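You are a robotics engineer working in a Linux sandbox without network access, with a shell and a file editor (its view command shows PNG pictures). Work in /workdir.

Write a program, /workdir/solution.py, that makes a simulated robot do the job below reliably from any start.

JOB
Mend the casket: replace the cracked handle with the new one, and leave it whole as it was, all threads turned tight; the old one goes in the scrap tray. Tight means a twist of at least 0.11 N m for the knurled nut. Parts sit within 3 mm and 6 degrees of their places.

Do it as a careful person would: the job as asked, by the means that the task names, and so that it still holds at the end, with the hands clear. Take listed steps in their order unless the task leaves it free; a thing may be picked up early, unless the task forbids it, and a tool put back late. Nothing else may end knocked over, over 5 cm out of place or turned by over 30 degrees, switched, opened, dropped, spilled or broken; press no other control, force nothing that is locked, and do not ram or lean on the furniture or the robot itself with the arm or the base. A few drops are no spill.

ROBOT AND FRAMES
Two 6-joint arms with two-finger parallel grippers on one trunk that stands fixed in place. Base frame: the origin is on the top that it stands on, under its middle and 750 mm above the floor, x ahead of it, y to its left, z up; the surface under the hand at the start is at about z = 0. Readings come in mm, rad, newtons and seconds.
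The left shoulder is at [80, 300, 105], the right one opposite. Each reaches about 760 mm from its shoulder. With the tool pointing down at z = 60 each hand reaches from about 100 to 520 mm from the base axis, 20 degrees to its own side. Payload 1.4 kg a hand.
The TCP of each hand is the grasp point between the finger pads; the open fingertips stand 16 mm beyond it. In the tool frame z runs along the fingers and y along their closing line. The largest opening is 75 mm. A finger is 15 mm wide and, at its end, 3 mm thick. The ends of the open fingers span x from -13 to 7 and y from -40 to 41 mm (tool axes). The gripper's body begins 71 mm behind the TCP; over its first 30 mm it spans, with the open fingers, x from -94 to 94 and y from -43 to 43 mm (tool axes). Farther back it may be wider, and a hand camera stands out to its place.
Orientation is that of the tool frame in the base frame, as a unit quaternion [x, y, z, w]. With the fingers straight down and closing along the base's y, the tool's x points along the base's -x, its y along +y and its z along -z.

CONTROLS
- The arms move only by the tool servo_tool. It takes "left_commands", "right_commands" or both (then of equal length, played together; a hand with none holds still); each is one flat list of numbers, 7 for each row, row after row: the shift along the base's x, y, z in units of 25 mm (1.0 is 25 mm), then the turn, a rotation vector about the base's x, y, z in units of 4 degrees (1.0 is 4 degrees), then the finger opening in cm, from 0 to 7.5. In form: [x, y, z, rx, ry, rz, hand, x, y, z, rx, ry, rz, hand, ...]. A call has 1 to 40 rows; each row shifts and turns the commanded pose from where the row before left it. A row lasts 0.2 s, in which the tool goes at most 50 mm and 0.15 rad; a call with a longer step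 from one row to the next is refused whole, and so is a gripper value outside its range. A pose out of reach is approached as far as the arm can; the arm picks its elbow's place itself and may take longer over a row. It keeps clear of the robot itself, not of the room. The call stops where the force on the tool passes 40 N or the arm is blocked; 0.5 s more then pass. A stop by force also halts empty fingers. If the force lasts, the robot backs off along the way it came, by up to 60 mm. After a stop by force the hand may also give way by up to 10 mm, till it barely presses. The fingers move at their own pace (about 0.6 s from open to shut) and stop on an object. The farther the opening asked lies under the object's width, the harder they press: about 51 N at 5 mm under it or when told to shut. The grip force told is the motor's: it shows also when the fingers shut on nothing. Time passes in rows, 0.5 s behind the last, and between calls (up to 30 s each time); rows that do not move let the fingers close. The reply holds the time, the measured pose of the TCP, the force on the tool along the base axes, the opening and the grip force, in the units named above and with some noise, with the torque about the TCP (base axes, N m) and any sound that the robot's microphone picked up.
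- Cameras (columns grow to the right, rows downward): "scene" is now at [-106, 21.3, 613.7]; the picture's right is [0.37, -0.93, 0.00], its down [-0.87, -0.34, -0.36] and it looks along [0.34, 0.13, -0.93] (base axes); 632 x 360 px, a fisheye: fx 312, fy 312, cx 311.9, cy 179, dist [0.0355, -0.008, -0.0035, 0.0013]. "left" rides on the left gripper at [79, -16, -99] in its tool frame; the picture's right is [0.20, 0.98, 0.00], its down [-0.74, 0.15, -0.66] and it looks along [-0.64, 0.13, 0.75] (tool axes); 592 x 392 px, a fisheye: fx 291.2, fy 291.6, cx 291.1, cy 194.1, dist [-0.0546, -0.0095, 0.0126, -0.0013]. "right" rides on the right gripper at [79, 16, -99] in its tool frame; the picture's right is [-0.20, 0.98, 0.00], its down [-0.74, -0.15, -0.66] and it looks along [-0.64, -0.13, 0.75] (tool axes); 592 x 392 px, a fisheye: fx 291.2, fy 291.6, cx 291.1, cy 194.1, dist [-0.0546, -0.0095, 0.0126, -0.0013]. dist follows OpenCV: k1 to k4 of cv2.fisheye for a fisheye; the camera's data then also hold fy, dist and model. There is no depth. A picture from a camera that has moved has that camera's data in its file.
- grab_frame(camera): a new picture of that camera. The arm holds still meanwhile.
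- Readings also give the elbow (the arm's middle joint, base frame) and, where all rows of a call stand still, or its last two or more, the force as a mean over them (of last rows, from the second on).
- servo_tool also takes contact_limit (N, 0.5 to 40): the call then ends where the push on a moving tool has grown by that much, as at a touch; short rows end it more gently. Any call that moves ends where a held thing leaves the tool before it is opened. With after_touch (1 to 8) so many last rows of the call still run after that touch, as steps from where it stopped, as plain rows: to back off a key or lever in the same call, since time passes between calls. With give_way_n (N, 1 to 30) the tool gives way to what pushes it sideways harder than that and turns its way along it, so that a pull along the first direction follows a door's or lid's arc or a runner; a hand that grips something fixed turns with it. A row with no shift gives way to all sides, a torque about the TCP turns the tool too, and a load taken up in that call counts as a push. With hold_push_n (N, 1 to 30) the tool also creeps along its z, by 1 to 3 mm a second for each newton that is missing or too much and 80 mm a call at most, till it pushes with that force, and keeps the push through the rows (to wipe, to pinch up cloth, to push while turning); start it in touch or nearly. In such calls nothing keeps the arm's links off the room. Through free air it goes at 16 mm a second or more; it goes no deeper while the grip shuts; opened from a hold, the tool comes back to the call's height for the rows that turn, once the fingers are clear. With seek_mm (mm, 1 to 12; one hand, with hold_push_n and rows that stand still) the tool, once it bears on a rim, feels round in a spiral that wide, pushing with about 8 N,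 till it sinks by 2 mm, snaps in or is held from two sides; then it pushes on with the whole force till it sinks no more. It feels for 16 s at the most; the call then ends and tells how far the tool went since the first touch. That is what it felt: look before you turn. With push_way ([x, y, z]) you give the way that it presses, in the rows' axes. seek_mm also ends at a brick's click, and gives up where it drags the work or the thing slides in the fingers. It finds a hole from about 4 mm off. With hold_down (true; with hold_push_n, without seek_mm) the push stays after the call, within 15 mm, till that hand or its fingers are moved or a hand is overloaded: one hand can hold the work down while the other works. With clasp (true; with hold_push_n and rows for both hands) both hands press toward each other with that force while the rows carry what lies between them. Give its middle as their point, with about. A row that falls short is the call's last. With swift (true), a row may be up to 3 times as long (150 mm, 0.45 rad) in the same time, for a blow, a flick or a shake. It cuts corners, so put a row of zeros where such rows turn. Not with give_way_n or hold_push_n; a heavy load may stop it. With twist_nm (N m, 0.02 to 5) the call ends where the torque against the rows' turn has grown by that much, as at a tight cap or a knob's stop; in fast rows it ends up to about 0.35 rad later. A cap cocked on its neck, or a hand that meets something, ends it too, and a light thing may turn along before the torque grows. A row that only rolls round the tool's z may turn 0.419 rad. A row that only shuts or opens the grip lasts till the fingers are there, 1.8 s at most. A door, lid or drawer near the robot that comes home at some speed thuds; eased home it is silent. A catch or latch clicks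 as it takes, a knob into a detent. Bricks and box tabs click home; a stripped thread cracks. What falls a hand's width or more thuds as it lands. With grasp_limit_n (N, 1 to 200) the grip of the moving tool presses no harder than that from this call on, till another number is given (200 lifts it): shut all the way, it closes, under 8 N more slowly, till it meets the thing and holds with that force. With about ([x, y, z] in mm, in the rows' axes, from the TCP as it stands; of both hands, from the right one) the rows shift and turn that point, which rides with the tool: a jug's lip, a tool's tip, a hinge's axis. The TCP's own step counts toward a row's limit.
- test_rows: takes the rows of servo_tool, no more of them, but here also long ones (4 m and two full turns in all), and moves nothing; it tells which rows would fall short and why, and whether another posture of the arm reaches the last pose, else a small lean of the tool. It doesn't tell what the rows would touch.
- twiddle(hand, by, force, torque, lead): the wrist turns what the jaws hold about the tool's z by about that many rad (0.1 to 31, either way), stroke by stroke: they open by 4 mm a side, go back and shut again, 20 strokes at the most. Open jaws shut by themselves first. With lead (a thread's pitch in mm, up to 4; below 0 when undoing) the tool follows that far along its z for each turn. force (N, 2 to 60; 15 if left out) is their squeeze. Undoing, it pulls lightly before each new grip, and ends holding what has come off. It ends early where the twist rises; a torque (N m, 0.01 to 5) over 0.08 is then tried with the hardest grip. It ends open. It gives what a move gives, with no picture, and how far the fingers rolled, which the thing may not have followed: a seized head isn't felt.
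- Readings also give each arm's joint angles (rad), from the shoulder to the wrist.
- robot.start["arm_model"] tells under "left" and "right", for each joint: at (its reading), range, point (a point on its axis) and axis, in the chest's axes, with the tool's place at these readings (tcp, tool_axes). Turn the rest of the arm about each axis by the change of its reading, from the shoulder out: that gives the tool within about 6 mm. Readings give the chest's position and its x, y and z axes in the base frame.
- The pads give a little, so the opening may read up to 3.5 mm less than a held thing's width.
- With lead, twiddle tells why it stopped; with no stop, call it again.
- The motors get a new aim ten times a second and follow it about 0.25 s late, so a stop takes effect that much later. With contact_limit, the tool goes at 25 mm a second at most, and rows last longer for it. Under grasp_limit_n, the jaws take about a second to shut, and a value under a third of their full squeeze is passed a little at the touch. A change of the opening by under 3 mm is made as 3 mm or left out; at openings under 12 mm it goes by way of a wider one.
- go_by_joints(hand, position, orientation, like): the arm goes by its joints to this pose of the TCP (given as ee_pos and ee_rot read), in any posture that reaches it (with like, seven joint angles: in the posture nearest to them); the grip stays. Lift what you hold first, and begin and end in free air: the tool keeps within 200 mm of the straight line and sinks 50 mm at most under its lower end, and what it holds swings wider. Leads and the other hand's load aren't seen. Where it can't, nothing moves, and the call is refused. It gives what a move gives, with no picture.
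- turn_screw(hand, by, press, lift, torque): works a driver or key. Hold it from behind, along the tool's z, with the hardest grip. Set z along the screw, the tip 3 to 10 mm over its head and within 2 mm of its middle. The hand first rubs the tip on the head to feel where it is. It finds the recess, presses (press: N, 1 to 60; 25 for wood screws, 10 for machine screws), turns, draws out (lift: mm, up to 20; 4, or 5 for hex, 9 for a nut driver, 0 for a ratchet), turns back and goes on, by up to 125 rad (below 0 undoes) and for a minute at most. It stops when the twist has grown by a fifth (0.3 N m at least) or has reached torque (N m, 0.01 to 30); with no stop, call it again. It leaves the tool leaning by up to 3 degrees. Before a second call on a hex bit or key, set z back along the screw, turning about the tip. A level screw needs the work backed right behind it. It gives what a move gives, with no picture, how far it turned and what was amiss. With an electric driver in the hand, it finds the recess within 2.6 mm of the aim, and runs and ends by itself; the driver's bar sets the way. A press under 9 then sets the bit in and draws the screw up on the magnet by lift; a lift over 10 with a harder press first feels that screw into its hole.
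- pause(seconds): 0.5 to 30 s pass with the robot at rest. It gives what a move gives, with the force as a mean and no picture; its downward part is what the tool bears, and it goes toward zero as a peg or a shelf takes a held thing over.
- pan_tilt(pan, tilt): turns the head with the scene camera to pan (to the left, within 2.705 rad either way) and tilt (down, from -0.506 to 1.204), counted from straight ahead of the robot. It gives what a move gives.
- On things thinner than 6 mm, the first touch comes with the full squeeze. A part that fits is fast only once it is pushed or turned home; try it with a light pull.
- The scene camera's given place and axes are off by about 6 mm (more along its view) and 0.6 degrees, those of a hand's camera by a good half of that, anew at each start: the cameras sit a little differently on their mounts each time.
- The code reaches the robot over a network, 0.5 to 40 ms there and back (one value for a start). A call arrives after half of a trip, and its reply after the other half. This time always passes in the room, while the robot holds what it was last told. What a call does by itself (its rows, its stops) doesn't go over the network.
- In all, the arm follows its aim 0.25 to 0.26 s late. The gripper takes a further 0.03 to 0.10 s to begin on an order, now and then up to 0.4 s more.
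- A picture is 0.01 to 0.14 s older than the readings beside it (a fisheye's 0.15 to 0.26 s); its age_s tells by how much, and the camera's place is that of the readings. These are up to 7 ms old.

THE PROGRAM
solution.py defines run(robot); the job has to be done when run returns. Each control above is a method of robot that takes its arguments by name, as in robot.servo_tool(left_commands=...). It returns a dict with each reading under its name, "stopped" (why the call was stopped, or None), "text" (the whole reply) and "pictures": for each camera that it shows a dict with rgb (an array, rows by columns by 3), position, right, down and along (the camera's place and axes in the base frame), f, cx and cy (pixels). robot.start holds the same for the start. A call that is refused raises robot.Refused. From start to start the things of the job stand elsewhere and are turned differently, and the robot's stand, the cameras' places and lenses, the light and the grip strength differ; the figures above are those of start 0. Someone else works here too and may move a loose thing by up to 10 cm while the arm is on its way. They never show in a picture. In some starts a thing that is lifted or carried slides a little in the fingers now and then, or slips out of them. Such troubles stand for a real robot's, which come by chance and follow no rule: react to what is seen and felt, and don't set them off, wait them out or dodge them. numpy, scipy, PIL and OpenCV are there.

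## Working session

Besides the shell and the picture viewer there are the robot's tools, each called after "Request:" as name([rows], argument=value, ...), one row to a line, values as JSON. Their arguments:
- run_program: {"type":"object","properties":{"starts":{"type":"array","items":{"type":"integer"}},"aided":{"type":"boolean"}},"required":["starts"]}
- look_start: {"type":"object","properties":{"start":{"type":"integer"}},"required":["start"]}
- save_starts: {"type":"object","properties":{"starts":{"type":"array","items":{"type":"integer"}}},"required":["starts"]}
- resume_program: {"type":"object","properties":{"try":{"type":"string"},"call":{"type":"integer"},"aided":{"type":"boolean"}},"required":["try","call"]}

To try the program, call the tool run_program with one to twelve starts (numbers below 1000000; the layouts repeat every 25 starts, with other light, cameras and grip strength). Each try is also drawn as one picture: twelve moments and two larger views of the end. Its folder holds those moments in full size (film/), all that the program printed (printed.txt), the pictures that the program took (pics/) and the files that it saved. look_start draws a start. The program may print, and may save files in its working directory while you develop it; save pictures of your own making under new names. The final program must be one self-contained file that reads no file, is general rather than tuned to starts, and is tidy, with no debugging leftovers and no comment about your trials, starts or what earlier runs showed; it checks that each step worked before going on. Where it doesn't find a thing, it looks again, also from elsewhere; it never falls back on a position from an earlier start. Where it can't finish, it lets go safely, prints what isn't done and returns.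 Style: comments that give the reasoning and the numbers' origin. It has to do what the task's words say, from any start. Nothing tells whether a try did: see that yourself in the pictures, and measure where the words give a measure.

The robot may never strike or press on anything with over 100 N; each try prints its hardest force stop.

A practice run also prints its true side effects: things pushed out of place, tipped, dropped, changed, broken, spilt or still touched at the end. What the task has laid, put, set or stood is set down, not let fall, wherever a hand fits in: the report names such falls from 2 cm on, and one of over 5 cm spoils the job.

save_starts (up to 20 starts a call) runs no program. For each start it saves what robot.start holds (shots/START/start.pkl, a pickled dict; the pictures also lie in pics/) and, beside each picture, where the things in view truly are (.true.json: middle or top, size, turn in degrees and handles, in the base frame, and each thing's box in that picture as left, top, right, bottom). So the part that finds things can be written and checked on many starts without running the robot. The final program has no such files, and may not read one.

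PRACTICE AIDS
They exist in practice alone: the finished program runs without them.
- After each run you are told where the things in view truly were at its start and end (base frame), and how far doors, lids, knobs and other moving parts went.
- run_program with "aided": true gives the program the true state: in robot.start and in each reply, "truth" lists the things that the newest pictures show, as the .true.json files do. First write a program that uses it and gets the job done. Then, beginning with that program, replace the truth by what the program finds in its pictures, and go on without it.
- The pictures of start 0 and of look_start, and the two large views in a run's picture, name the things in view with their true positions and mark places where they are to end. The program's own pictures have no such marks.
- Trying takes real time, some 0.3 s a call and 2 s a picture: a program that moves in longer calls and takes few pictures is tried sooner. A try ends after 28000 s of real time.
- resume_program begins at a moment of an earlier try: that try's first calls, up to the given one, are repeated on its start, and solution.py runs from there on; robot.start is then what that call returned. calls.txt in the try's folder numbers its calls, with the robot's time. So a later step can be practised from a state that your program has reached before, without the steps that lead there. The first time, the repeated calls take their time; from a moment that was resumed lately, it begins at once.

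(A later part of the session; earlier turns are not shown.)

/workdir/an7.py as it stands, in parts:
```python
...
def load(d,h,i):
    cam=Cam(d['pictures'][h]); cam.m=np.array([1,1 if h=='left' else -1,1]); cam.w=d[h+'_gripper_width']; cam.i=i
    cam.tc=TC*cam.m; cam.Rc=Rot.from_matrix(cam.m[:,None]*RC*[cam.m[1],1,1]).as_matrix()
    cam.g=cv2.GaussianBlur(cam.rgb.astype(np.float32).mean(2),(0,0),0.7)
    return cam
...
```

```bash
cd /workdir && ls -la . src runs && cat src/a_base.py src/b_arm.py
```

```text
.:
total 17896
drwxr-xr-x  7 agent agent     4096 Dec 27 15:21 .
drwxr-xr-x 22 root  root      4096 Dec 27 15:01 ..
-rw-r--r--  1 agent agent      606 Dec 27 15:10 an1.py
-rw-r--r--  1 agent agent      632 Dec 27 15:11 an2.py
-rw-r--r--  1 agent agent     2490 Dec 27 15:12 an3.py
-rw-r--r--  1 agent agent     1276 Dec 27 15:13 an4.py
-rw-r--r--  1 agent agent      662 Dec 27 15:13 an5.py
-rw-r--r--  1 agent agent     4695 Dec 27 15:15 an6.py
-rw-r--r--  1 agent agent     3605 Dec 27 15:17 an7.py
-rw-r--r--  1 agent agent     1459 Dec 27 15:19 an8.py
-rw-r--r--  1 agent agent     1406 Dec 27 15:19 an9.py
-rw-r--r--  1 agent agent 18210653 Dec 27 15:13 cal0.pkl
-rw-r--r--  1 agent agent     3326 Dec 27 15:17 fing.pkl
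-rw-r--r--  1 agent agent     3237 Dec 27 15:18 fing2.pkl
-rw-r--r--  1 agent agent     1430 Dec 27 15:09 kin.py
-rw-r--r--  1 agent agent      734 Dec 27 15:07 mont.py
drwxr-xr-x  2 agent agent     4096 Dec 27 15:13 pics
drwxr-xr-x  6 agent agent     4096 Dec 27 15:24 runs
drwxr-xr-x 27 agent agent     4096 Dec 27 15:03 shots
-rw-r--r--  1 agent agent    21388 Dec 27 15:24 solution.py
drwxr-xr-x  2 agent agent     4096 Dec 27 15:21 src
drwxr-xr-x  3 agent agent     4096 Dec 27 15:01 start0
-rw-r--r--  1 agent agent     2321 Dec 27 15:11 vis0.py

runs:
total 24
drwxr-xr-x 6 agent agent 4096 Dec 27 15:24 .
drwxr-xr-x 7 agent agent 4096 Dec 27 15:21 ..
drwxr-xr-x 4 agent agent 4096 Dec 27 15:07 003_start0
drwxr-xr-x 4 agent agent 4096 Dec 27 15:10 004_start0
drwxr-xr-x 4 agent agent 4096 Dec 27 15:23 005_start0
drwxr-xr-x 4 agent agent 4096 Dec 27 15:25 006_start0

src:
total 40
drwxr-xr-x 2 agent agent 4096 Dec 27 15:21 .
drwxr-xr-x 7 agent agent 4096 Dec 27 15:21 ..
-rw-r--r-- 1 agent agent 4563 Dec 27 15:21 a_base.py
-rw-r--r-- 1 agent agent 7758 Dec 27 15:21 b_arm.py
-rw-r--r-- 1 agent agent 6491 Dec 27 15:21 c_vis.py
-rw-r--r-- 1 agent agent 1905 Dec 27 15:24 x1.py
-rw-r--r-- 1 agent agent  671 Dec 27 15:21 z_dev.py
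import cv2
import numpy as np
from scipy.optimize import least_squares
from scipy.spatial.transform import Rotation

LID_Z = 62.0
STITCH = (104.0, 52.0, 7.0)
UP = np.array([0.0, 0.0, 1.0])


class Trouble(Exception):
    """A step did not work and could not be put right."""


# ---------------------------------------------------------------- geometry

def spin(axis, angle):
    """Rotation matrix about a unit axis."""
    x, y, z = axis
    cross = np.array([[0, -z, y], [z, 0, -x], [-y, x, 0]])
    return np.eye(3) + np.sin(angle) * cross + (1 - np.cos(angle)) * cross @ cross


def rotvec(matrix):
    return Rotation.from_matrix(matrix).as_rotvec()


def wrap(angle):
    return (angle + np.pi) % (2 * np.pi) - np.pi


def tool_axes(yaw, lean=0.0):
    """Fingers down with upright pads; the camera faces along yaw and the tips lean that way."""
    return spin(UP, yaw) @ spin((0, 1, 0), -lean) @ np.diag([-1.0, 1.0, -1.0])


def place(frame, points):
    """Points of a thing that lies at frame = (x, y, yaw), in the base frame."""
    return np.asarray(points, float) @ spin(UP, frame[2]).T + [frame[0], frame[1], 0]


def local(frame, points):
    """The inverse of place."""
    return (np.asarray(points, float) - [frame[0], frame[1], 0]) @ spin(UP, frame[2])


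def box_distance(xy, a, b, r=0.0):
    """Signed distance from the rounded rectangle with half sides a and b."""
    d = np.abs(xy[..., :2]) - [a - r, b - r]
    return np.linalg.norm(np.maximum(d, 0), axis=-1) + np.minimum(d.max(-1), 0) - r


class View:
    """One fisheye picture, with the pose that its camera is believed to have."""

    def __init__(self, picture):
        self.rgb = picture["rgb"].astype(np.float32)
        self.focal = np.array([picture["f"], picture["fy"]])
        self.centre = np.array([picture["cx"], picture["cy"]])
        self.dist = np.array(picture["dist"])
        self.pos = np.array(picture["position"], float)
        axes = np.array([picture["right"], picture["down"], picture["along"]]).T
        self.axes = Rotation.from_matrix(axes).as_matrix()

    def stretch(self, angle):
        return np.polyval([*self.dist[::-1], 1.0], angle * angle)

    def pixels(self, points):
        p = (np.asarray(points, float) - self.pos) @ self.axes
        radius = np.hypot(p[..., 0], p[..., 1]) + 1e-9
        angle = np.arctan2(radius, p[..., 2])
        return p[..., :2] * (angle * self.stretch(angle) / radius)[..., None] * self.focal + self.centre

    def rays(self, pixels):
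        """Unit rays in the camera's own axes."""
        m = (np.asarray(pixels, float) - self.centre) / self.focal
        radius = np.hypot(m[..., 0], m[..., 1]) + 1e-9
        angle = radius
        for _ in range(8):
            angle = radius / self.stretch(angle)
        return np.concatenate([m * (np.sin(angle) / radius)[..., None], np.cos(angle)[..., None]], -1)

    def hit(self, rays, z):
        """Where the rays meet the level plane at height z (far away if they don't)."""
        d = rays @ self.axes.T
        return self.pos + d * ((z - self.pos[2]) / np.minimum(d[..., 2], -1e-3))[..., None]


def sample(image, pixels):
    """Interpolated values of an image at an array of pixels; zero outside it."""
    shape = pixels.shape[:-1]
    flat = pixels.reshape(-1, 2).astype(np.float32)
    grid = np.resize(flat, (len(flat) // 256 + 1, 256, 2))
    values = cv2.remap(image, grid[..., 0], grid[..., 1], cv2.INTER_LINEAR)
    return values.reshape(-1, *image.shape[2:])[:len(flat)].reshape(*shape, *image.shape[2:])


def peak(profiles, offsets):
    """Offset and height of each row's highest value, refined by a parabola."""
    rows = np.arange(len(profiles))
    i = np.clip(profiles.argmax(1), 1, len(offsets) - 2)
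    a, b, c = (profiles[rows, i + k] for k in (-1, 0, 1))
    shift = np.clip(0.5 * (a - c) / np.minimum(a - 2 * b + c, -1e-6), -1, 1)
    return offsets[i] + shift * (offsets[1] - offsets[0]), b


def robust_fit(residuals, mean, cov, start, scale, rounds=4):
    """Gauss-Newton with Cauchy weights and a Gaussian prior; gives the estimate and its covariance."""
    info = np.linalg.inv(cov)
    steps = 1e-3 * np.sqrt(np.diag(cov))
    x = np.array(start, float)
    for _ in range(rounds):
        r = residuals(x)
        jac = np.array([(residuals(x + h * e) - r) / h for h, e in zip(steps, np.eye(len(x)))]).T
        weight = 1 / (scale ** 2 + r ** 2)
        total = jac.T @ (weight[:, None] * jac) + info
        x -= np.linalg.solve(total, jac.T @ (weight * r) + info @ (x - mean))
    return x, np.linalg.inv(total)


# ---------------------------------------------------------------- the arms

class Arm:
    """One arm, steered joint by joint through the poses that servo_tool takes.

    A joint rests anywhere within a friction band round its aim, so the aim is put ahead of the wanted
    angle by that band. The true angles are the read ones plus offsets that the pictures tell.
    """

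    BAND = np.array([9, 14, 16, 7, 9, 13]) * 1e-3   # rad: how far each joint lags behind a slow aim
    JOINTS = [0, 1, 3, 4, 5, 6]                     # the third of the seven listed joints is a dummy

    def __init__(self, robot, side):
        self.robot, self.side = robot, side
        start = robot.start
        model = start["arm_model"][side]
        chest, axes = np.array(start["chest position"]), np.array(start["chest axes"]).T
        self.zero = np.array(model["at"])[self.JOINTS]
        self.limits = np.array(model["range"])[self.JOINTS]
        self.points = np.array(model["point"])[self.JOINTS] @ axes.T + chest
        self.hinges = np.array(model["axis"])[self.JOINTS] @ axes.T
        self.hinges /= np.linalg.norm(self.hinges, axis=1)[:, None]
        self.zero_pos = axes @ model["tcp"] + chest
        self.zero_axes = Rotation.from_matrix(axes @ np.array(model["tool_axes"]).T).as_matrix()
        self.offsets = np.zeros(6)
        self.eye = None
        self.read(start)
        self.aim = self.q.copy()
        self.opening = self.width

    def forward(self, q):
        """TCP, tool axes and Jacobian at these joint angles."""
        turn, shift = np.eye(3), np.zeros(3)
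        hinges, points = [], []
        for hinge, point, angle in zip(self.hinges, self.points, q - self.zero):
            hinges.append(turn @ hinge)
            points.append(turn @ point + shift)
            step = spin(hinge, angle)
            shift = shift + turn @ (point - step @ point)
            turn = turn @ step
        pos = turn @ self.zero_pos + shift
        hinges = np.array(hinges)
        return pos, turn @ self.zero_axes, np.vstack([np.cross(hinges, pos - points).T, hinges.T])

    def inverse(self, pos, axes, q):
        """Joint angles near q for a pose, or None."""
        q = np.array(q, float)
        scale = np.array([1, 1, 1, 200, 200, 200])   # a turn counts like a shift at 200 mm
        for _ in range(25):
            p, a, jac = self.forward(q)
            error = np.r_[pos - p, rotvec(axes @ a.T)] * scale
            if np.linalg.norm(error) < 0.02:
                return q
            jac = jac * scale[:, None]
            step = np.linalg.solve(jac.T @ jac + 4 * np.eye(6), jac.T @ error)
            q += step * min(1, 0.5 / np.abs(step).max())
        return None

    def read(self, reply):
        """Takes in a reply. The angles come rounded to 0.1 degrees, so the finer TCP reading refines them."""
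        self.reply = reply
        q = np.array(reply[self.side + "_joint angles"])[self.JOINTS]
        pos, axes, jac = self.forward(q)
        turn = Rotation.from_quat(reply[self.side + "_ee_rot"]).as_matrix() @ axes.T
        weight = np.r_[[1 / 0.1] * 3, [1 / 6e-4] * 9]
        error = np.r_[reply[self.side + "_ee_pos"] - pos, rotvec(turn), np.zeros(6)]
        system = np.vstack([jac, np.eye(6)])
        self.q = q + np.linalg.lstsq(system * weight[:, None], error * weight, rcond=None)[0]
        self.width = reply[self.side + "_gripper_width"]
        self.force = np.array(reply[self.side + "_ft_force"])
        self.moment = np.array(reply[self.side + "_moment"])

    def pose(self):
        """Where the TCP truly is, as far as is known."""
        return self.forward(self.q + self.offsets)[:2]

    def angles(self, pos, axes, near=None):
        """The joint readings at which the tool truly has this pose, or None."""
        q = self.inverse(pos, axes, (self.q if near is None else near) + self.offsets)
        return None if q is None else q - self.offsets

    def rows(self, aims, openings):
        pos, axes, _ = self.forward(self.aim)
        rows = []
        for aim, opening in zip(aims, openings):
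            p, a, _ = self.forward(aim)
            rows += [*(p - pos) / 25, *np.degrees(rotvec(a @ axes.T)) / 4, opening / 10]
            pos, axes = p, a
        return {self.side + "_commands": [float(v) for v in rows]}

    def send(self, aims, opening=None, **options):
        """Plays joint aims as rows."""
        if opening is not None:
            self.opening = opening
        for k in range(0, len(aims), 40):
            part = aims[k:k + 40]
            reply = self.robot.servo_tool(**self.rows(part, [self.opening] * len(part)), **options)
            self.read(reply)
            self.aim = np.array(part[-1])
            if reply["stopped"] or "out of reach" in reply["text"]:
                print(reply["text"])
                self.aim = self.q.copy()
                raise Trouble(f"the {self.side} arm was stopped: {reply['stopped'] or 'out of reach'}")

    def lead(self, path):
        """The aims that drag the joints along a path of angles."""
        aims, at, lead = [], self.q.copy(), np.clip(self.aim - self.q, -self.BAND, self.BAND)
        for q in path:
            moves = np.abs(q - at) > 1.2e-3
            lead = np.where(moves, np.sign(q - at) * self.BAND, lead)
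            at = np.where(moves, q, at)
            aims.append(at + lead)
        return aims

    def line(self, pos, axes, step=30.0, turn=0.11, start=None):
        """Joint angles along the straight line to a pose."""
        q = self.q if start is None else start
        p, a, _ = self.forward(q + self.offsets)
        vector = rotvec(axes @ a.T)
        count = int(max(np.linalg.norm(pos - p) / step, np.linalg.norm(vector) / turn)) + 1
        path = []
        for t in np.arange(1, count + 1) / count:
            q = self.angles(p + t * (pos - p), Rotation.from_rotvec(t * vector).as_matrix() @ a, q)
            if q is None:
                raise Trouble(f"the {self.side} arm has no way to {np.round(pos)}")
            path.append(q)
        return path

    def move(self, pos, axes, opening=None, step=30.0):
        self.send(self.lead(self.line(pos, axes, step)), opening)

    def wait(self, seconds=0.5):
        self.read(self.robot.pause(seconds=seconds))

    def settle(self, pos, axes, within=0.5, height=0.8, tries=6):
        """Nudges the joints until the TCP is at pos; the wrist takes up what the stiffer joints leave."""
        for attempt in range(tries):
            p, a, jac = self.forward(self.q + self.offsets)
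            error, tilt = pos - p, rotvec(axes @ a.T)
            coarse = abs(error[2]) > height or np.linalg.norm(tilt) > 0.014 or np.linalg.norm(error) > 2.5
            if not coarse and np.linalg.norm(error[:2]) < within:
                return True
            step = np.linalg.solve(jac, np.r_[error, tilt])
            if not coarse:
                step[:] = 0
                step[3:5] = np.linalg.solve(jac[:2, 3:5], error[:2])
            lead = self.aim - self.q
            moves = np.abs(step) > (1.5e-3 if coarse else 0.8e-3)
            ahead = np.sign(step) * np.clip(np.sign(step) * lead, 0.8 * self.BAND, 2.2 * self.BAND)
            self.send([self.q + np.where(moves, step + ahead, np.clip(lead, -0.8 * self.BAND, 0.8 * self.BAND))] * 2)
        return False

    def look(self):
        """A picture from the hand's camera, placed by the joint angles."""
        view = View(self.robot.grab_frame(camera=self.side)["pictures"][self.side])
        if self.eye is not None:
            self.mount(view, self.offsets)
        return view

    def mount(self, view, offsets):
        pos, axes, _ = self.forward(self.q + offsets)
        view.pos, view.axes = pos + axes @ self.eye[0], axes @ self.eye[1]
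```

```bash
cd /workdir && cat src/c_vis.py src/z_dev.py src/x1.py && cat mont.py
```

```text
# ---------------------------------------------------------------- the hand's camera and the fingers

# Corners of a finger's outline in the tool frame (x, distance out from the pad, z), triangulated from
# pictures at several openings, and the edges between them: (from, to, which finger, samples).
FINGER = np.array([[-52.99, 2.45, -38.0], [-6.61, -0.41, 13.59], [5.53, 0.49, 16.41], [6.16, 3.01, 13.5],
                   [6.36, 7.5, -12.37], [6.35, 22.92, -49.31], [6.6, 25.97, -61.4], [-45.0, 24.33, -62.7],
                   [4.26, 25.04, -68.0]])
FINGER_EDGES = [(0, 1, -1, 20), (1, 2, -1, 2), (2, 3, -1, 1), (3, 4, -1, 8), (4, 5, -1, 14), (5, 6, -1, 2),
                (6, 7, -1, 8), (8, 5, 1, 6), (5, 4, 1, 12), (4, 3, 1, 8), (3, 2, 1, 1), (2, 1, 1, 3), (1, 0, 1, 14)]


def find_eye(view, side, reply):
    """The camera's place and axes in the tool frame, from the outline of the open fingers; None if unsure."""
    mirror = 1 if side == "left" else -1
    tool = Rotation.from_quat(reply[side + "_ee_rot"]).as_matrix()
    given_pos, given_axes = tool.T @ (view.pos - reply[side + "_ee_pos"]), tool.T @ view.axes
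    half = [0, reply[side + "_gripper_width"] / 2, 0]
    points, tangents = [], []
    for a, b, finger, count in FINGER_EDGES:
        flip = [1, finger * mirror, 1]
        for t in np.arange(1, count + 1) / (count + 1):
            points.append((FINGER[a] + t * (FINGER[b] - FINGER[a]) + half) * flip)
            tangents.append((FINGER[b] - FINGER[a]) * flip)
    points, tangents = np.array(points), np.array(tangents)
    grey = cv2.GaussianBlur(view.rgb.mean(2), (0, 0), 0.7)

    def outline(x):
        view.pos, view.axes = given_pos + x[:3], Rotation.from_rotvec(x[3:]).as_matrix() @ given_axes
        return view.pixels(points)

    along = view.pixels(points + 0.01 * tangents + 0 * outline(np.zeros(6))[0, 0]) - outline(np.zeros(6))
    normal = mirror * along[:, ::-1] * [-1, 1] / np.linalg.norm(along, axis=1)[:, None]

    # The mount is off by up to about 10 mm: try a grid of shifts for dark fingers on a lighter ground.
    shifts = np.mgrid[-12:13:1.5, -8:9:1.0, -12:13:1.5].reshape(3, -1).T
    edge = view.pixels(points - shifts[:, None])
    contrast = np.clip(sample(grey, edge + 2 * normal) - sample(grey, edge - 2 * normal), -15, 15).sum(1)
    x = np.r_[shifts[contrast.argmax()], 0, 0, 0]
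    for reach in (5, 3, 3):
        offsets = np.arange(-reach, reach + 0.1, 0.5)
        edge = outline(x)
        profiles = sample(grey, edge[:, None] + offsets[:, None] * normal[:, None])
        shift, slope = peak(np.gradient(profiles, axis=1), offsets)
        seen = edge + shift[:, None] * normal

        def residuals(x):
            return ((seen - outline(x)) * normal).sum(1)[slope > 3]

        x, _ = robust_fit(residuals, np.zeros(6), np.diag([3.5, 2.5, 3.5, 0.004, 0.004, 0.004]) ** 2, x, reach / 10)
    if (np.abs(residuals(x)) < 0.7).sum() < 0.55 * len(points):
        return None
    outline(x)
    return view.pos, view.axes


# ---------------------------------------------------------------- the lid's stitches

def thin_lines(view):
    """Pixels on thin light lines, their normals, and whether there is green to both sides."""
    smooth = cv2.GaussianBlur(np.log(view.rgb @ np.float32([0.7, 0.3, 0]) + 20), (0, 0), 1.0)
    gy, gx = np.gradient(smooth)
    xx, yy = cv2.Sobel(smooth, -1, 2, 0, ksize=1), cv2.Sobel(smooth, -1, 0, 2, ksize=1)
    xy = np.gradient(gx, axis=0)
    curve = (xx + yy) / 2 - np.hypot((xx - yy) / 2, xy)
    angle = 0.5 * np.arctan2(2 * xy, xx - yy) + np.pi / 2
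    normal = np.dstack([np.cos(angle), np.sin(angle)])
    shift = normal * (-(gx * normal[..., 0] + gy * normal[..., 1]) / np.minimum(curve, -1e-6))[..., None]
    crest = (curve < -0.025) & (np.abs(shift).max(2) < 0.55)
    pixels, normal = np.argwhere(crest)[:, ::-1] + shift[crest], normal[crest]
    colours = cv2.GaussianBlur(view.rgb, (0, 0), 1.0)
    green = np.ones(len(pixels), bool)
    for side in (-3.5, 3.5):
        r, g, b = sample(colours, pixels + side * normal).T
        green &= (g > 1.08 * r + 1) & (g > 1.02 * b)
    return pixels, normal, green


class Tracker:
    """Kalman filter for the casket's place (x, y, yaw) and both arms' joint offsets."""

    def __init__(self, arms, casket):
        self.arms = arms
        self.state = np.r_[casket, np.zeros(12)]
        self.cov = np.diag([6, 6, 0.03] + [0.025] * 12) ** 2
        self.last = {arm: arm.q for arm in arms}

    @property
    def casket(self):
        return self.state[:3]

    def loosen(self, mm):
        """The casket may have been pushed by about that much."""
        self.cov[:3, :3] += np.diag([mm, mm, mm / 100]) ** 2

    def update(self, arm, view):
        first = 3 + 6 * self.arms.index(arm)
        part = np.r_[:3, first:first + 6]
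        cov = self.cov.copy()
        # Sag and play change the offsets by about a hundredth of the way that the joints have gone.
        cov[first:first + 6, first:first + 6] += np.eye(6) * (0.0015 + 0.008 * np.linalg.norm(arm.q - self.last[arm])) ** 2
        mean, prior = self.state[part], cov[np.ix_(part, part)]
        pixels, normal, green = thin_lines(view)
        rays = view.rays(pixels[:, None] + [[0, 0], [1, 0], [0, 1]])

        def distances(x, rays):
            arm.mount(view, x[3:])
            return box_distance(local(x, view.hit(rays, LID_Z)), *STITCH)

        x = mean.copy()
        for gate, scale in ((25, 8), (14, 4), (8, 2), (4, 1), (2, 0.5), (1.2, 0.5)):
            d = distances(x, rays)
            slope = d[:, 1:] - d[:, :1]
            size = np.linalg.norm(slope, axis=1) + 1e-9
            keep = (np.abs(d[:, 0]) < gate * size) & (np.abs((slope * normal).sum(1)) > 0.8 * size) & (size < 3)
            keep &= green | (gate < 5)
            chosen, size = rays[keep, 0], size[keep]
            x, post = robust_fit(lambda x: distances(x, chosen) / size, mean, prior, x, scale, 3)
        r = distances(x, chosen) / size
        self.quality = (len(chosen), float(np.std(r)) if len(r) else 9)
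        if len(chosen) < 120:
            arm.mount(view, arm.offsets)
            return False
        gain = cov[:, part] @ np.linalg.inv(prior)
        self.state = self.state + gain @ (x - mean)
        self.cov = cov + gain @ (post - prior) @ gain.T
        self.last[arm] = arm.q
        for k, each in enumerate(self.arms):
            each.offsets = self.state[3 + 6 * k:9 + 6 * k]
        arm.mount(view, arm.offsets)
        return True


import pickle, time, traceback
np.set_printoptions(precision=2, suppress=True, linewidth=200)
class Logged:
    def __init__(s, robot):
        s._r = robot; s.log = [('start', {}, {k: v for k, v in robot.start.items()})]; s.start = robot.start; s.Refused = robot.Refused
    def __getattr__(s, name):
        f = getattr(s._r, name)
        def g(**kw):
            r = f(**kw); s.log.append((name, kw, dict(r))); return r
        return g
def truth(r, names=('green casket','knurled nut','handle collar','cracked handle','new handle')):
    return [(t['name'][-6:], t['centre'], t['yaw'], t['tilt']) for t in r.get('truth', []) if t['name'] in names and 'centre' in t]
def run(robot):
    robot = Logged(robot)
    try: job(robot)
    except Exception: traceback.print_exc()
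    pickle.dump(robot.log, open('log.pkl', 'wb'))
def job(robot):
    st = robot.start
    arms = [Arm(robot, s) for s in ('left', 'right')]
    for a in arms:
        a.eye = find_eye(View(st['pictures'][a.side]), a.side, st); print(a.eye[0])
    t = [t for t in st['truth'] if t['name'] == 'cracked handle'][0]
    T = Tracker(arms, [*t['centre'][:2], np.radians(t['yaw'])])
    a = arms[0]
    def fix():
        a.wait(); v = a.look(); ok = T.update(a, v)
        return v
    R = tool_axes(0)
    a.move(np.array([330, 294, 140]), R)
    p=place(T.casket, [0, 0, 135])
    a.move(p, R); fix()
    q0=a.angles(p,tool_axes(-0.1,0.15)); a.send(a.lead([(a.q+q0)/2,q0])); fix()
    for j,amp in [(0,0.2),(1,-0.15),(2,-0.1),(3,-0.2),(4,0.25),(5,0.5)]:
        for n in (5,):
          for rep in range(2):
            for sg in (1,0):
                qa=a.q.copy(); qb=q0+np.eye(6)[j]*amp*sg
                a.send(a.lead([qa+(qb-qa)*k/n for k in range(1,n+1)]))
                q5=a.q.copy(); v=a.look(); age=robot.log[-1][2]['pictures']['left']['age_s']
                fix(); qf=a.q.copy(); of=a.offsets.copy()
                s0,c0,l0=T.state.copy(),T.cov.copy(),dict(T.last)
                a.q=qf; vel=(qb-qa)[j]/n/0.2
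                best=None
                for lagt in (0,0.05,0.1,0.2):
                    T.state=s0.copy(); T.cov=np.diag([1e-2,1e-2,1e-4]+[0.004]*12)**2; T.cov[3+j,3+j]=0.02**2; T.state[3+j]-=vel*lagt; ok=T.update(a,v)
                    if best is None or T.quality[0]>best[0]: best=(T.quality[0],a.offsets-of)
                T.state,T.cov,T.last=s0,c0,l0; a.offsets=of
                print(j,'vel %.2f'%vel,'t %.3f'%(0.5-age),'lag pic ms %.0f'%(-best[1][j]/vel*1000),'lag .5 ms %.0f'%((qf-q5)[j]/vel*1000),'rest mrad %.1f'%((a.aim-qf)[j]*1000),best[0],best[1]*1000)
import sys,cv2,numpy as np,os
# usage: mont.py out cols scale [rot] files...
out=sys.argv[1]; cols=int(sys.argv[2]); sc=float(sys.argv[3]); fs=sys.argv[4:]
rot=False
if fs[0]=='rot': rot=True; fs=fs[1:]
ims=[]
for f in fs:
    im=cv2.imread(f)
    if rot: im=im[::-1,::-1].copy()
    im=cv2.resize(im,None,fx=sc,fy=sc,interpolation=cv2.INTER_CUBIC if sc>1 else cv2.INTER_AREA)
    cv2.putText(im,os.path.basename(f)[:-4],(5,18),0,0.55,(0,255,255),1)
    ims.append(im)
H=max(i.shape[0] for i in ims); W=max(i.shape[1] for i in ims)
ims=[cv2.copyMakeBorder(i,0,H-i.shape[0],0,W-i.shape[1],0) for i in ims]
while len(ims)%cols: ims.append(ims[0]*0)
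cv2.imwrite(out,np.vstack([np.hstack(ims[i:i+cols]) for i in range(0,len(ims),cols)]))
```

View /workdir/start0/pics/000_scene.png

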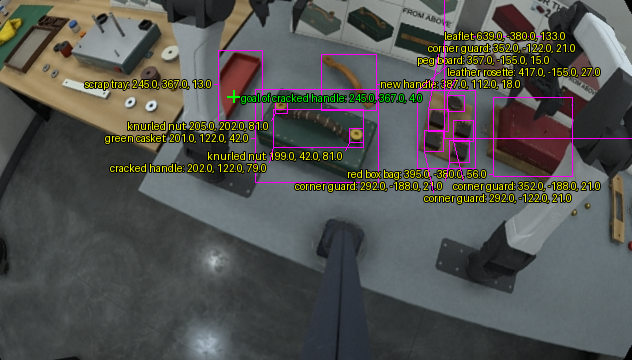

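```bash
cd /workdir && ls runs/005_start0 runs/005_start0/pics runs/003_start0/pics pics; cat runs/005_start0/printed.txt | head -100; cat shots/0/pics/*scene*.true.json 2>/dev/null | head -50; ls shots/0 shots/0/pics
```

```text
pics:
a.png
b.png
m0.png
m1.png
m2.png
mean_left.png
mean_right.png

runs/003_start0/pics:
000_left.json
000_left.png
000_right.json
000_right.png
000_scene.json
000_scene.png
003_left.json
003_left.png
005_left.json
005_left.png
008_left.json
008_left.png
010_left.json
010_left.png
013_left.json
013_left.png
016_left.json
016_left.png
018_left.json
018_left.png
020_left.json
020_left.png

runs/005_start0:
calls.txt
film
film.png
log.pkl
pics
printed.txt
solution.py

runs/005_start0/pics:
000_left.json
000_left.png
000_right.json
000_right.png
000_scene.json
000_scene.png
004_left.json
004_left.png
008_left.json
008_left.png
018_left.json
018_left.png
023_left.json
023_left.png
030_left.json
030_left.png
032_left.json
032_left.png
035_left.json
035_left.png
039_left.json
039_left.png
043_left.json
043_left.png
046_left.json
046_left.png
[  79.72  -18.44 -101.3 ]
[ 78.94  18.31 -98.6 ]
fix 5 True (802, 0.16846467507805438) [206.14 121.13 -92.96] [ -1.77 -13.69  13.08 -29.49 -24.5   11.03] tcp [-15.99  -4.37 139.1 ] [('casket', [201.0, 122.0, 42.0], -92.0, 0), ('handle', [387.0, 112.0, 18.0], 56.0, 0), ('collar', [205.0, 202.0, 71.0], -92.0, 0), ('collar', [199.0, 42.0, 71.0], -92.0, 0), ('ed nut', [205.0, 202.0, 81.0], -92.0, 0), ('ed nut', [199.0, 42.0, 81.0], -92.0, 0), ('handle', [202.0, 122.0, 79.0], -92.0, 0)]
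fix 8 True (672, 0.2182012634345419) [205.6  122.47 -93.18] [ -0.15 -22.28  18.22 -31.5  -24.99   6.29] tcp [-80.15  -1.37 125.32] [('casket', [201.0, 122.0, 42.0], -92.0, 0), ('handle', [387.0, 112.0, 18.0], 56.0, 0), ('collar', [205.0, 202.0, 71.0], -92.0, 0), ('collar', [199.0, 42.0, 71.0], -92.0, 0), ('ed nut', [205.0, 202.0, 81.0], -92.0, 0), ('ed nut', [199.0, 42.0, 81.0], -92.0, 0), ('handle', [202.0, 122.0, 79.0], -92.0, 0)]
err [-3.8   1.47  0.16]
settle False 7 [0.58 1.21 0.72]
fix 17 True (645, 0.16836426234025612) [205.94 122.3  -93.17] [ -3.19 -20.8   18.34 -34.93 -26.25   1.69] tcp [-81.47   1.35 110.43] [('casket', [201.0, 122.0, 42.0], -92.0, 0), ('handle', [387.0, 112.0, 18.0], 56.0, 0), ('collar', [205.0, 202.0, 71.0], -92.0, 0), ('collar', [199.0, 42.0, 71.0], -92.0, 0), ('ed nut', [205.0, 202.0, 81.0], -92.0, 0), ('ed nut', [199.0, 42.0, 81.0], -92.0, 0), ('handle', [202.0, 122.0, 79.0], -92.0, 0)]
err [1.43 1.39 0.43]
settle True 2 [ 0.07 -0.32 -0.39]
fix 21 True (640, 0.15902823060560867) [205.92 122.26 -93.1 ] [ -5.22 -20.82  17.32 -34.01 -23.81   1.1 ] tcp [-80.37   0.67 109.93] [('casket', [201.0, 122.0, 42.0], -92.0, 0), ('handle', [387.0, 112.0, 18.0], 56.0, 0), ('collar', [205.0, 202.0, 71.0], -92.0, 0), ('collar', [199.0, 42.0, 71.0], -92.0, 0), ('ed nut', [205.0, 202.0, 81.0], -92.0, 0), ('ed nut', [199.0, 42.0, 81.0], -92.0, 0), ('handle', [202.0, 122.0, 79.0], -92.0, 0)]
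err [-1.77  1.81  0.2 ]
settle True 4 [ 0.02 -0.09 -0.72]
fix 27 True (637, 0.17087149741189384) [205.82 122.22 -93.02] [ -5.11 -20.54  16.84 -31.57 -23.78   3.68] tcp [-80.23  -0.4   92.81] [('casket', [201.0, 122.0, 42.0], -92.0, 0), ('handle', [387.0, 112.0, 18.0], 56.0, 0), ('collar', [205.0, 202.0, 71.0], -92.0, 0), ('collar', [199.0, 42.0, 71.0], -92.0, 0), ('ed nut', [205.0, 202.0, 81.0], -92.0, 0), ('ed nut', [199.0, 42.0, 81.0], -92.0, 0), ('handle', [202.0, 122.0, 79.0], -92.0, 0)]
err [-0.39  0.25 -0.69]
settle True 0 [-0.39  0.25 -0.69]
fix 29 True (636, 0.1541958263133693) [205.78 122.25 -93.01] [ -5.5  -20.17  16.6  -31.62 -23.92   3.53] tcp [-80.26  -0.43  92.7 ] [('casket', [201.0, 122.0, 42.0], -92.0, 0), ('handle', [387.0, 112.0, 18.0], 56.0, 0), ('collar', [205.0, 202.0, 71.0], -92.0, 0), ('collar', [199.0, 42.0, 71.0], -92.0, 0), ('ed nut', [205.0, 202.0, 81.0], -92.0, 0), ('ed nut', [199.0, 42.0, 81.0], -92.0, 0), ('handle', [202.0, 122.0, 79.0], -92.0, 0)]
time_s: 26.9
left_ee_pos: [207.9, 207.3, 93.7]
left_ee_rot: [0.301, 0.953, 0.013, -0.017]
left_ft_force: [1.6, -0.7, 4.0]
left_mean force: [0.95, -1.43, 2.66]
left_moment: [0.04, -0.01, 0.0]
left_gripper_width: 24.3
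left_grip_force: 13.0
left_joint angles: [0.581, -0.159, 0.0, 2.105, 1.237, 1.587, -0.028]
left_elbow: [42.1, 312.0, 366.1]
right_ee_pos: [398.2, -293.8, 124.8]
right_ee_rot: [0.0, 1.0, 0.005, -0.004]
right_ft_force: [0.4, 0.1, -0.2]
right_mean force: [-0.03, -0.09, -0.05]
right_moment: [0.04, 0.0, -0.02]
right_gripper_width: 75.0
right_grip_force: 0.0
right_joint angles: [0.01, 0.442, 0.0, 1.286, 1.422, 1.56, 0.012]
right_elbow: [192.8, -298.0, 344.2]
left joints allow a turn about the tool's z of: [2.094, -2.269]
chest position: [0.0, 0.0, 105.1]
chest axes: [[1.0, 0.0, 0.0], [0.0, 1.0, 0.0], [0.0, 0.0, 1.0]]
head pan, tilt: [0.375, 1.201]
fix 32 True (694, 0.16198250276265228) [205.8  122.26 -92.99] [ -6.34 -20.27  16.67 -31.41 -24.36   3.18] tcp [-80.82  -1.18  91.95] [('casket', [201.0, 122.0, 42.0], -92.0, 0), ('handle', [387.0, 112.0, 18.0], 56.0, 0), ('collar', [205.0, 202.0, 71.0], -92.0, 0), ('collar', [199.0, 42.0, 71.0], -92.0, 0), ('ed nut', [205.0, 202.0, 81.0], -92.0, 0), ('ed nut', [199.0, 42.0, 81.0], -92.0, 0), ('handle', [202.0, 122.0, 79.0], -92.0, 0)]
time_s: 75.1
left_ee_pos: [210.2, 211.9, 90.8]
left_ee_rot: [0.758, -0.651, -0.031, 0.002]
left_ft_force: [3.0, -3.1, 1.1]
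left_moment: [0.08, 0.02, -0.06]
left_gripper_width: 23.8
left_grip_force: 19.0
left_joint angles: [0.321, -0.421, 0.0, 2.285, 1.335, 1.59, 2.044]
left_elbow: [-23.0, 328.3, 346.0]
right_ee_pos: [398.2, -293.7, 124.8]
right_ee_rot: [0.0, 1.0, 0.005, -0.004]
right_ft_force: [0.2, 0.0, 0.0]
right_moment: [0.01, 0.01, -0.01]
right_gripper_width: 75.0
right_grip_force: 0.0
right_joint angles: [0.012, 0.442, 0.0, 1.286, 1.422, 1.56, 0.012]
right_elbow: [192.8, -298.0, 344.2]
chest position: [0.0, 0.0, 105.1]
chest axes: [[1.0, 0.0, 0.0], [0.0, 1.0, 0.0], [0.0, 0.0, 1.0]]
head pan, tilt: [0.375, 1.201]
fingers rolled: -1.99
strokes: 6
stopped: the arm has no room for the strokes
fix 35 True (582, 0.16261217920874393) [206.85 122.82 -94.33] [ -6.29 -17.77   9.77 -22.05 -25.47   3.26] tcp [-85.41  -0.78  92.15] [('casket', [204.0, 124.0, 42.0], -94.0, 0), ('handle', [387.0, 112.0, 18.0], 56.0, 0), ('collar', [209.0, 203.0, 71.0], -96.0, 0), ('collar', [200.0, 44.0, 71.0], -94.0, 0), ('ed nut', [210.0, 204.0, 82.0], 17.0, 0), ('ed nut', [200.0, 44.0, 81.0], -94.0, 0), ('handle', [205.0, 124.0, 80.0], -94.0, 0)]
time_s: 109.3
left_ee_pos: [206.3, 225.1, 88.4]
left_ee_rot: [0.773, -0.633, -0.056, 0.002]
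left_ft_force: [2.1, -0.3, 2.5]
left_mean force: [0.43, -0.13, 1.36]
left_moment: [0.01, 0.07, 0.0]
left_gripper_width: 0.0
left_grip_force: 20.9
left_joint angles: [0.276, -0.41, 0.0, 2.285, 1.372, 1.611, 2.046]
left_elbow: [-22.0, 322.9, 347.0]
right_ee_pos: [398.2, -293.6, 124.8]
right_ee_rot: [0.0, 1.0, 0.005, -0.004]
right_ft_force: [-1.2, 0.0, -0.1]
right_mean force: [0.11, 0.17, -0.02]
right_moment: [0.0, 0.02, 0.01]
right_gripper_width: 75.0
right_grip_force: 0.1
right_joint angles: [0.012, 0.442, 0.0, 1.286, 1.422, 1.56, 0.012]
right_elbow: [192.8, -298.0, 344.2]
chest position: [0.0, 0.0, 105.1]
chest axes: [[1.0, 0.0, 0.0], [0.0, 1.0, 0.0], [0.0, 0.0, 1.0]]
head pan, tilt: [0.375, 1.201]
fingers rolled: -0.017
strokes: 1
stopped: the grip shut on nothing
fix 38 True (616, 0.17258336104222427) [206.75 122.23 -95.  ] [ -6.4  -17.02   9.34 -24.46 -26.48  -0.16] tcp [-98.31  -6.04  89.44] [('casket', [204.0, 124.0, 42.0], -94.0, 0), ('handle', [387.0, 112.0, 18.0], 56.0, 0), ('collar', [211.0, 203.0, 71.0], -97.0, 0), ('ed nut', [211.0, 204.0, 82.0], 17.0, 0), ('ed nut', [200.0, 44.0, 81.0], -94.0, 0), ('handle', [206.0, 124.0, 80.0], -94.0, 0)]
time_s: 112.5
left_ee_pos: [206.2, 225.1, 88.3]
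left_ee_rot: [0.772, -0.632, -0.057, 0.003]
left_ft_force: [0.6, -1.0, 0.0]
left_mean force: [0.46, -0.23, 1.09]
left_moment: [0.01, 0.07, 0.01]
left_gripper_width: 0.0
left_grip_force: 21.1
left_joint angles: [0.276, -0.41, 0.0, 2.286, 1.372, 1.611, 2.046]
left_elbow: [-22.0, 322.9, 347.0]
{"time_s": 0.0, "things": [{"name": "green casket", "centre": [201.0, 122.0, 42.0], "size": [224.0, 123.0, 84.0], "yaw": -92.0, "tilt": 0, "foot_top_z": [0.0, 84.0], "box": [255, 89, 378, 182]}, {"name": "new handle", "centre": [387.0, 112.0, 18.0], "size": [188.0, 24.0, 35.0], "yaw": 56.0, "tilt": 0, "foot_top_z": [0.0, 35.0], "box": [321, 54, 376, 110]}, {"name": "knurled nut", "centre": [205.0, 202.0, 81.0], "size": [25.0, 25.0, 13.0], "yaw": -92.0, "tilt": 0, "foot_top_z": [75.0, 88.0], "box": [275, 101, 287, 113]}, {"name": "knurled nut", "centre": [199.0, 42.0, 81.0], "size": [25.0, 25.0, 13.0], "yaw": -92.0, "tilt": 0, "foot_top_z": [75.0, 88.0], "box": [349, 128, 363, 142]}, {"name": "cracked handle", "centre": [202.0, 122.0, 79.0], "size": [188.0, 24.0, 35.0], "yaw": -92.0, "tilt": 0, "foot_top_z": [62.0, 97.0], "box": [273, 109, 363, 147]}, {"name": "scrap tray", "top": [245.0, 367.0, 4.0], "size": [74.0, 219.0], "yaw": -90.0}, {"name": "red box bag", "centre": [395.0, -380.0, 56.0], "size": [200.0, 120.0, 91.0], "yaw": -90.0, "tilt": 0, "foot_top_z": [10.0, 101.0], "box": [493, 97, 572, 176]}, {"name": "corner guard", "centre": [352.0, -188.0, 21.0], "size": [35.0, 35.0, 18.0], "yaw": 180.0, "tilt": 0, "foot_top_z": [12.0, 30.0], "box": [453, 120, 473, 141]}, {"name": "leather rosette", "centre": [417.0, -155.0, 27.0], "size": [42.0, 42.0, 6.0], "yaw": -90.0, "tilt": 0, "foot_top_z": [24.0, 30.0], "box": [447, 95, 464, 111]}, {"name": "corner guard", "centre": [292.0, -188.0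, 21.0], "size": [35.0, 35.0, 18.0], "yaw": 180.0, "tilt": 0, "foot_top_z": [12.0, 30.0], "box": [449, 140, 469, 162]}, {"name": "peg board", "centre": [357.0, -155.0, 15.0], "size": [112.0, 180.0, 29.0], "yaw": -90.0, "tilt": 0, "foot_top_z": [0.0, 29.0], "box": [417, 90, 475, 168]}, {"name": "scrap tray", "centre": [245.0, 367.0, 13.0], "size": [80.0, 225.0, 26.0], "yaw": -90.0, "tilt": 0, "foot_top_z": [0.0, 26.0], "box": [218, 50, 262, 120]}, {"name": "corner guard", "centre": [352.0, -122.0, 21.0], "size": [35.0, 35.0, 18.0], "yaw": 90.0, "tilt": 0, "foot_top_z": [12.0, 30.0], "box": [428, 109, 448, 131]}, {"name": "corner guard", "centre": [292.0, -122.0, 21.0], "size": [35.0, 35.0, 18.0], "yaw": 90.0, "tilt": 0, "foot_top_z": [12.0, 30.0], "box": [424, 130, 443, 151]}, {"name": "beeswax stick", "centre": [370.0, 520.0, 28.0], "size": [20.0, 20.0, 55.0], "yaw": -82.0, "tilt": 0, "foot_top_z": [0.0, 55.0]}, {"name": "leaflet", "centre": [639.0, -380.0, 133.0], "size": [420.0, 193.0, 265.0], "yaw": -90.0, "tilt": 0, "foot_top_z": [0.0, 265.0], "box": [444, -41, 640, 138]}]}shots/0:
pics
start.pkl

shots/0/pics:
000_left.json
000_left.png
000_left.true.json
000_right.json
000_right.png
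000_right.true.json
000_scene.json
000_scene.png
000_scene.true.json
```

```bash
cd /workdir && python3 mont.py pics/a.png 3 1.0 runs/005_start0/pics/004_left.png runs/005_start0/pics/008_left.png runs/005_start0/pics/018_left.png runs/005_start0/pics/030_left.png runs/005_start0/pics/035_left.png runs/005_start0/pics/043_left.png; python3 - <<'E'
import pickle,json
for s in range(25):
    t=json.load(open(f'/workdir/shots/{s}/pics/000_scene.true.json'))['things']
    def g(n): 
        x=[a for a in t if a['name']==n and 'centre' in a]
        return [(round(a['centre'][0]),round(a['centre'][1]),round(a['yaw'])) for a in x]
    st=pickle.load(open(f'/workdir/shots/{s}/start.pkl','rb'))
    print(s,'cask',g('green casket'),'new',g('new handle'),'tray',g('scrap tray'),'leaf',g('leaflet'),'peg',g('peg board'),'wax',g('beeswax stick'),st['head pan, tilt'], sorted(set(a['name'] for a in t)-{'green casket','new handle','scrap tray','leaflet','peg board','knurled nut','corner guard','cracked handle','leather rosette','red box bag','beeswax stick','handle collar'}))
E
```

```text
0 cask [(201, 122, -92)] new [(387, 112, 56)] tray [(245, 367, -90)] leaf [(639, -380, -90)] peg [(357, -155, -90)] wax [(370, 520, -82)] [0.375, 1.201] []
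1 cask [(379, 109, -70)] new [(386, -76, -173)] tray [(245, 317, -90)] leaf [] peg [(357, -205, -90)] wax [] [0.075, 0.764] []
2 cask [(312, 130, -62)] new [(289, -91, 166)] tray [(245, 317, -90)] leaf [] peg [(357, -205, -90)] wax [] [0.524, 1.201] []
3 cask [(164, 38, -115)] new [(381, 48, 144)] tray [(245, 267, -90)] leaf [] peg [(357, -255, -90)] wax [(370, 420, -82)] [0.777, 1.196] ['black spindle nut']
4 cask [(328, 132, -65)] new [(299, -71, 13)] tray [(245, 317, -90)] leaf [] peg [(357, -205, -90)] wax [] [0.658, 0.806] []
5 cask [(275, 139, -97)] new [(318, -73, 20)] tray [(245, 317, -90)] leaf [] peg [(357, -205, -90)] wax [(370, 470, -82)] [0.009, 1.201] []
6 cask [(331, 113, -67)] new [(273, -92, 14)] tray [(245, 317, -90)] leaf [] peg [(357, -205, -90)] wax [] [0.415, 1.037] []
7 cask [(332, 116, -84)] new [(154, 261, -100)] tray [(245, 417, -90)] leaf [(576, 199, -79), (639, -330, -90)] peg [(357, -105, -90)] wax [] [0.302, 1.168] []
8 cask [(317, 74, -119)] new [(201, -101, -10)] tray [(245, 317, -90)] leaf [] peg [(357, -205, -90)] wax [(370, 470, -82)] [0.209, 1.075] []
9 cask [(357, 20, -91)] new [(169, 99, 137)] tray [(245, 317, -90)] leaf [] peg [(357, -205, -90)] wax [] [0.635, 1.152] []
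10 cask [(281, 152, -94)] new [(421, 140, 91)] tray [(245, 367, -90)] leaf [(563, 189, -92)] peg [(357, -155, -90)] wax [] [0.503, 0.815] []
11 cask [(378, 59, -88)] new [(167, 48, -169)] tray [(245, 317, -90)] leaf [] peg [(357, -205, -90)] wax [] [0.672, 1.014] []
12 cask [(330, 68, -93)] new [(171, 141, -125)] tray [(245, 317, -90)] leaf [] peg [(357, -205, -90)] wax [(370, 470, -82)] [0.517, 1.19] []
13 cask [(168, 87, -111)] new [(358, 117, -82)] tray [(245, 317, -90)] leaf [(582, 158, -86)] peg [(357, -205, -90)] wax [(370, 470, -82)] [0.407, 1.133] []
14 cask [(360, 110, -118)] new [(330, -89, 169)] tray [(245, 317, -90)] leaf [] peg [(357, -205, -90)] wax [(370, 470, -82)] [0.394, 0.976] []
15 cask [(375, 125, -117)] new [(243, -45, 7)] tray [(245, 317, -90)] leaf [] peg [(357, -205, -90)] wax [] [0.393, 0.949] []
16 cask [(373, 259, -106)] new [(208, 19, 19)] tray [(200, 207, -169)] leaf [(592, 202, -92), (639, -330, -90)] peg [(357, -105, -90)] wax [] [0.169, 1.201] []
17 cask [(226, 90, -73)] new [(363, 16, -99)] tray [(245, 317, -90)] leaf [] peg [(357, -205, -90)] wax [(370, 470, -82)] [0.244, 1.147] ['black spindle nut']
18 cask [(376, 132, -119)] new [(311, -73, -174)] tray [(245, 317, -90)] leaf [] peg [(357, -205, -90)] wax [] [0.469, 1.141] []
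19 cask [(194, 108, -78)] new [(382, -39, -64)] tray [(245, 317, -90)] leaf [] peg [(357, -205, -90)] wax [(370, 470, -82)] [0.661, 1.009] ['black spindle nut']
20 cask [(231, 79, -88)] new [(367, -116, -13)] tray [(245, 267, -90)] leaf [] peg [(357, -255, -90)] wax [(370, 420, -82)] [-0.26, 1.189] ['black spindle nut']
21 cask [(353, 72, -90)] new [(295, -134, 10)] tray [(245, 267, -90)] leaf [] peg [(357, -255, -90)] wax [(370, 420, -82)] [0.185, 1.201] ['black spindle nut']
22 cask [(323, 122, -97)] new [(258, -90, 2)] tray [(245, 317, -90)] leaf [] peg [(357, -205, -90)] wax [] [0.789, 1.155] []
23 cask [(326, 136, -113)] new [(210, -65, 170)] tray [] leaf [] peg [(307, -255, -90)] wax [(320, 420, -82)] [0.524, 1.201] ['black spindle nut']
24 cask [(212, 105, -44)] new [(260, -83, -4)] tray [(245, 317, -90)] leaf [] peg [(357, -205, -90)] wax [(370, 470, -82)] [-0.066, 1.201] ['black spindle nut']
```

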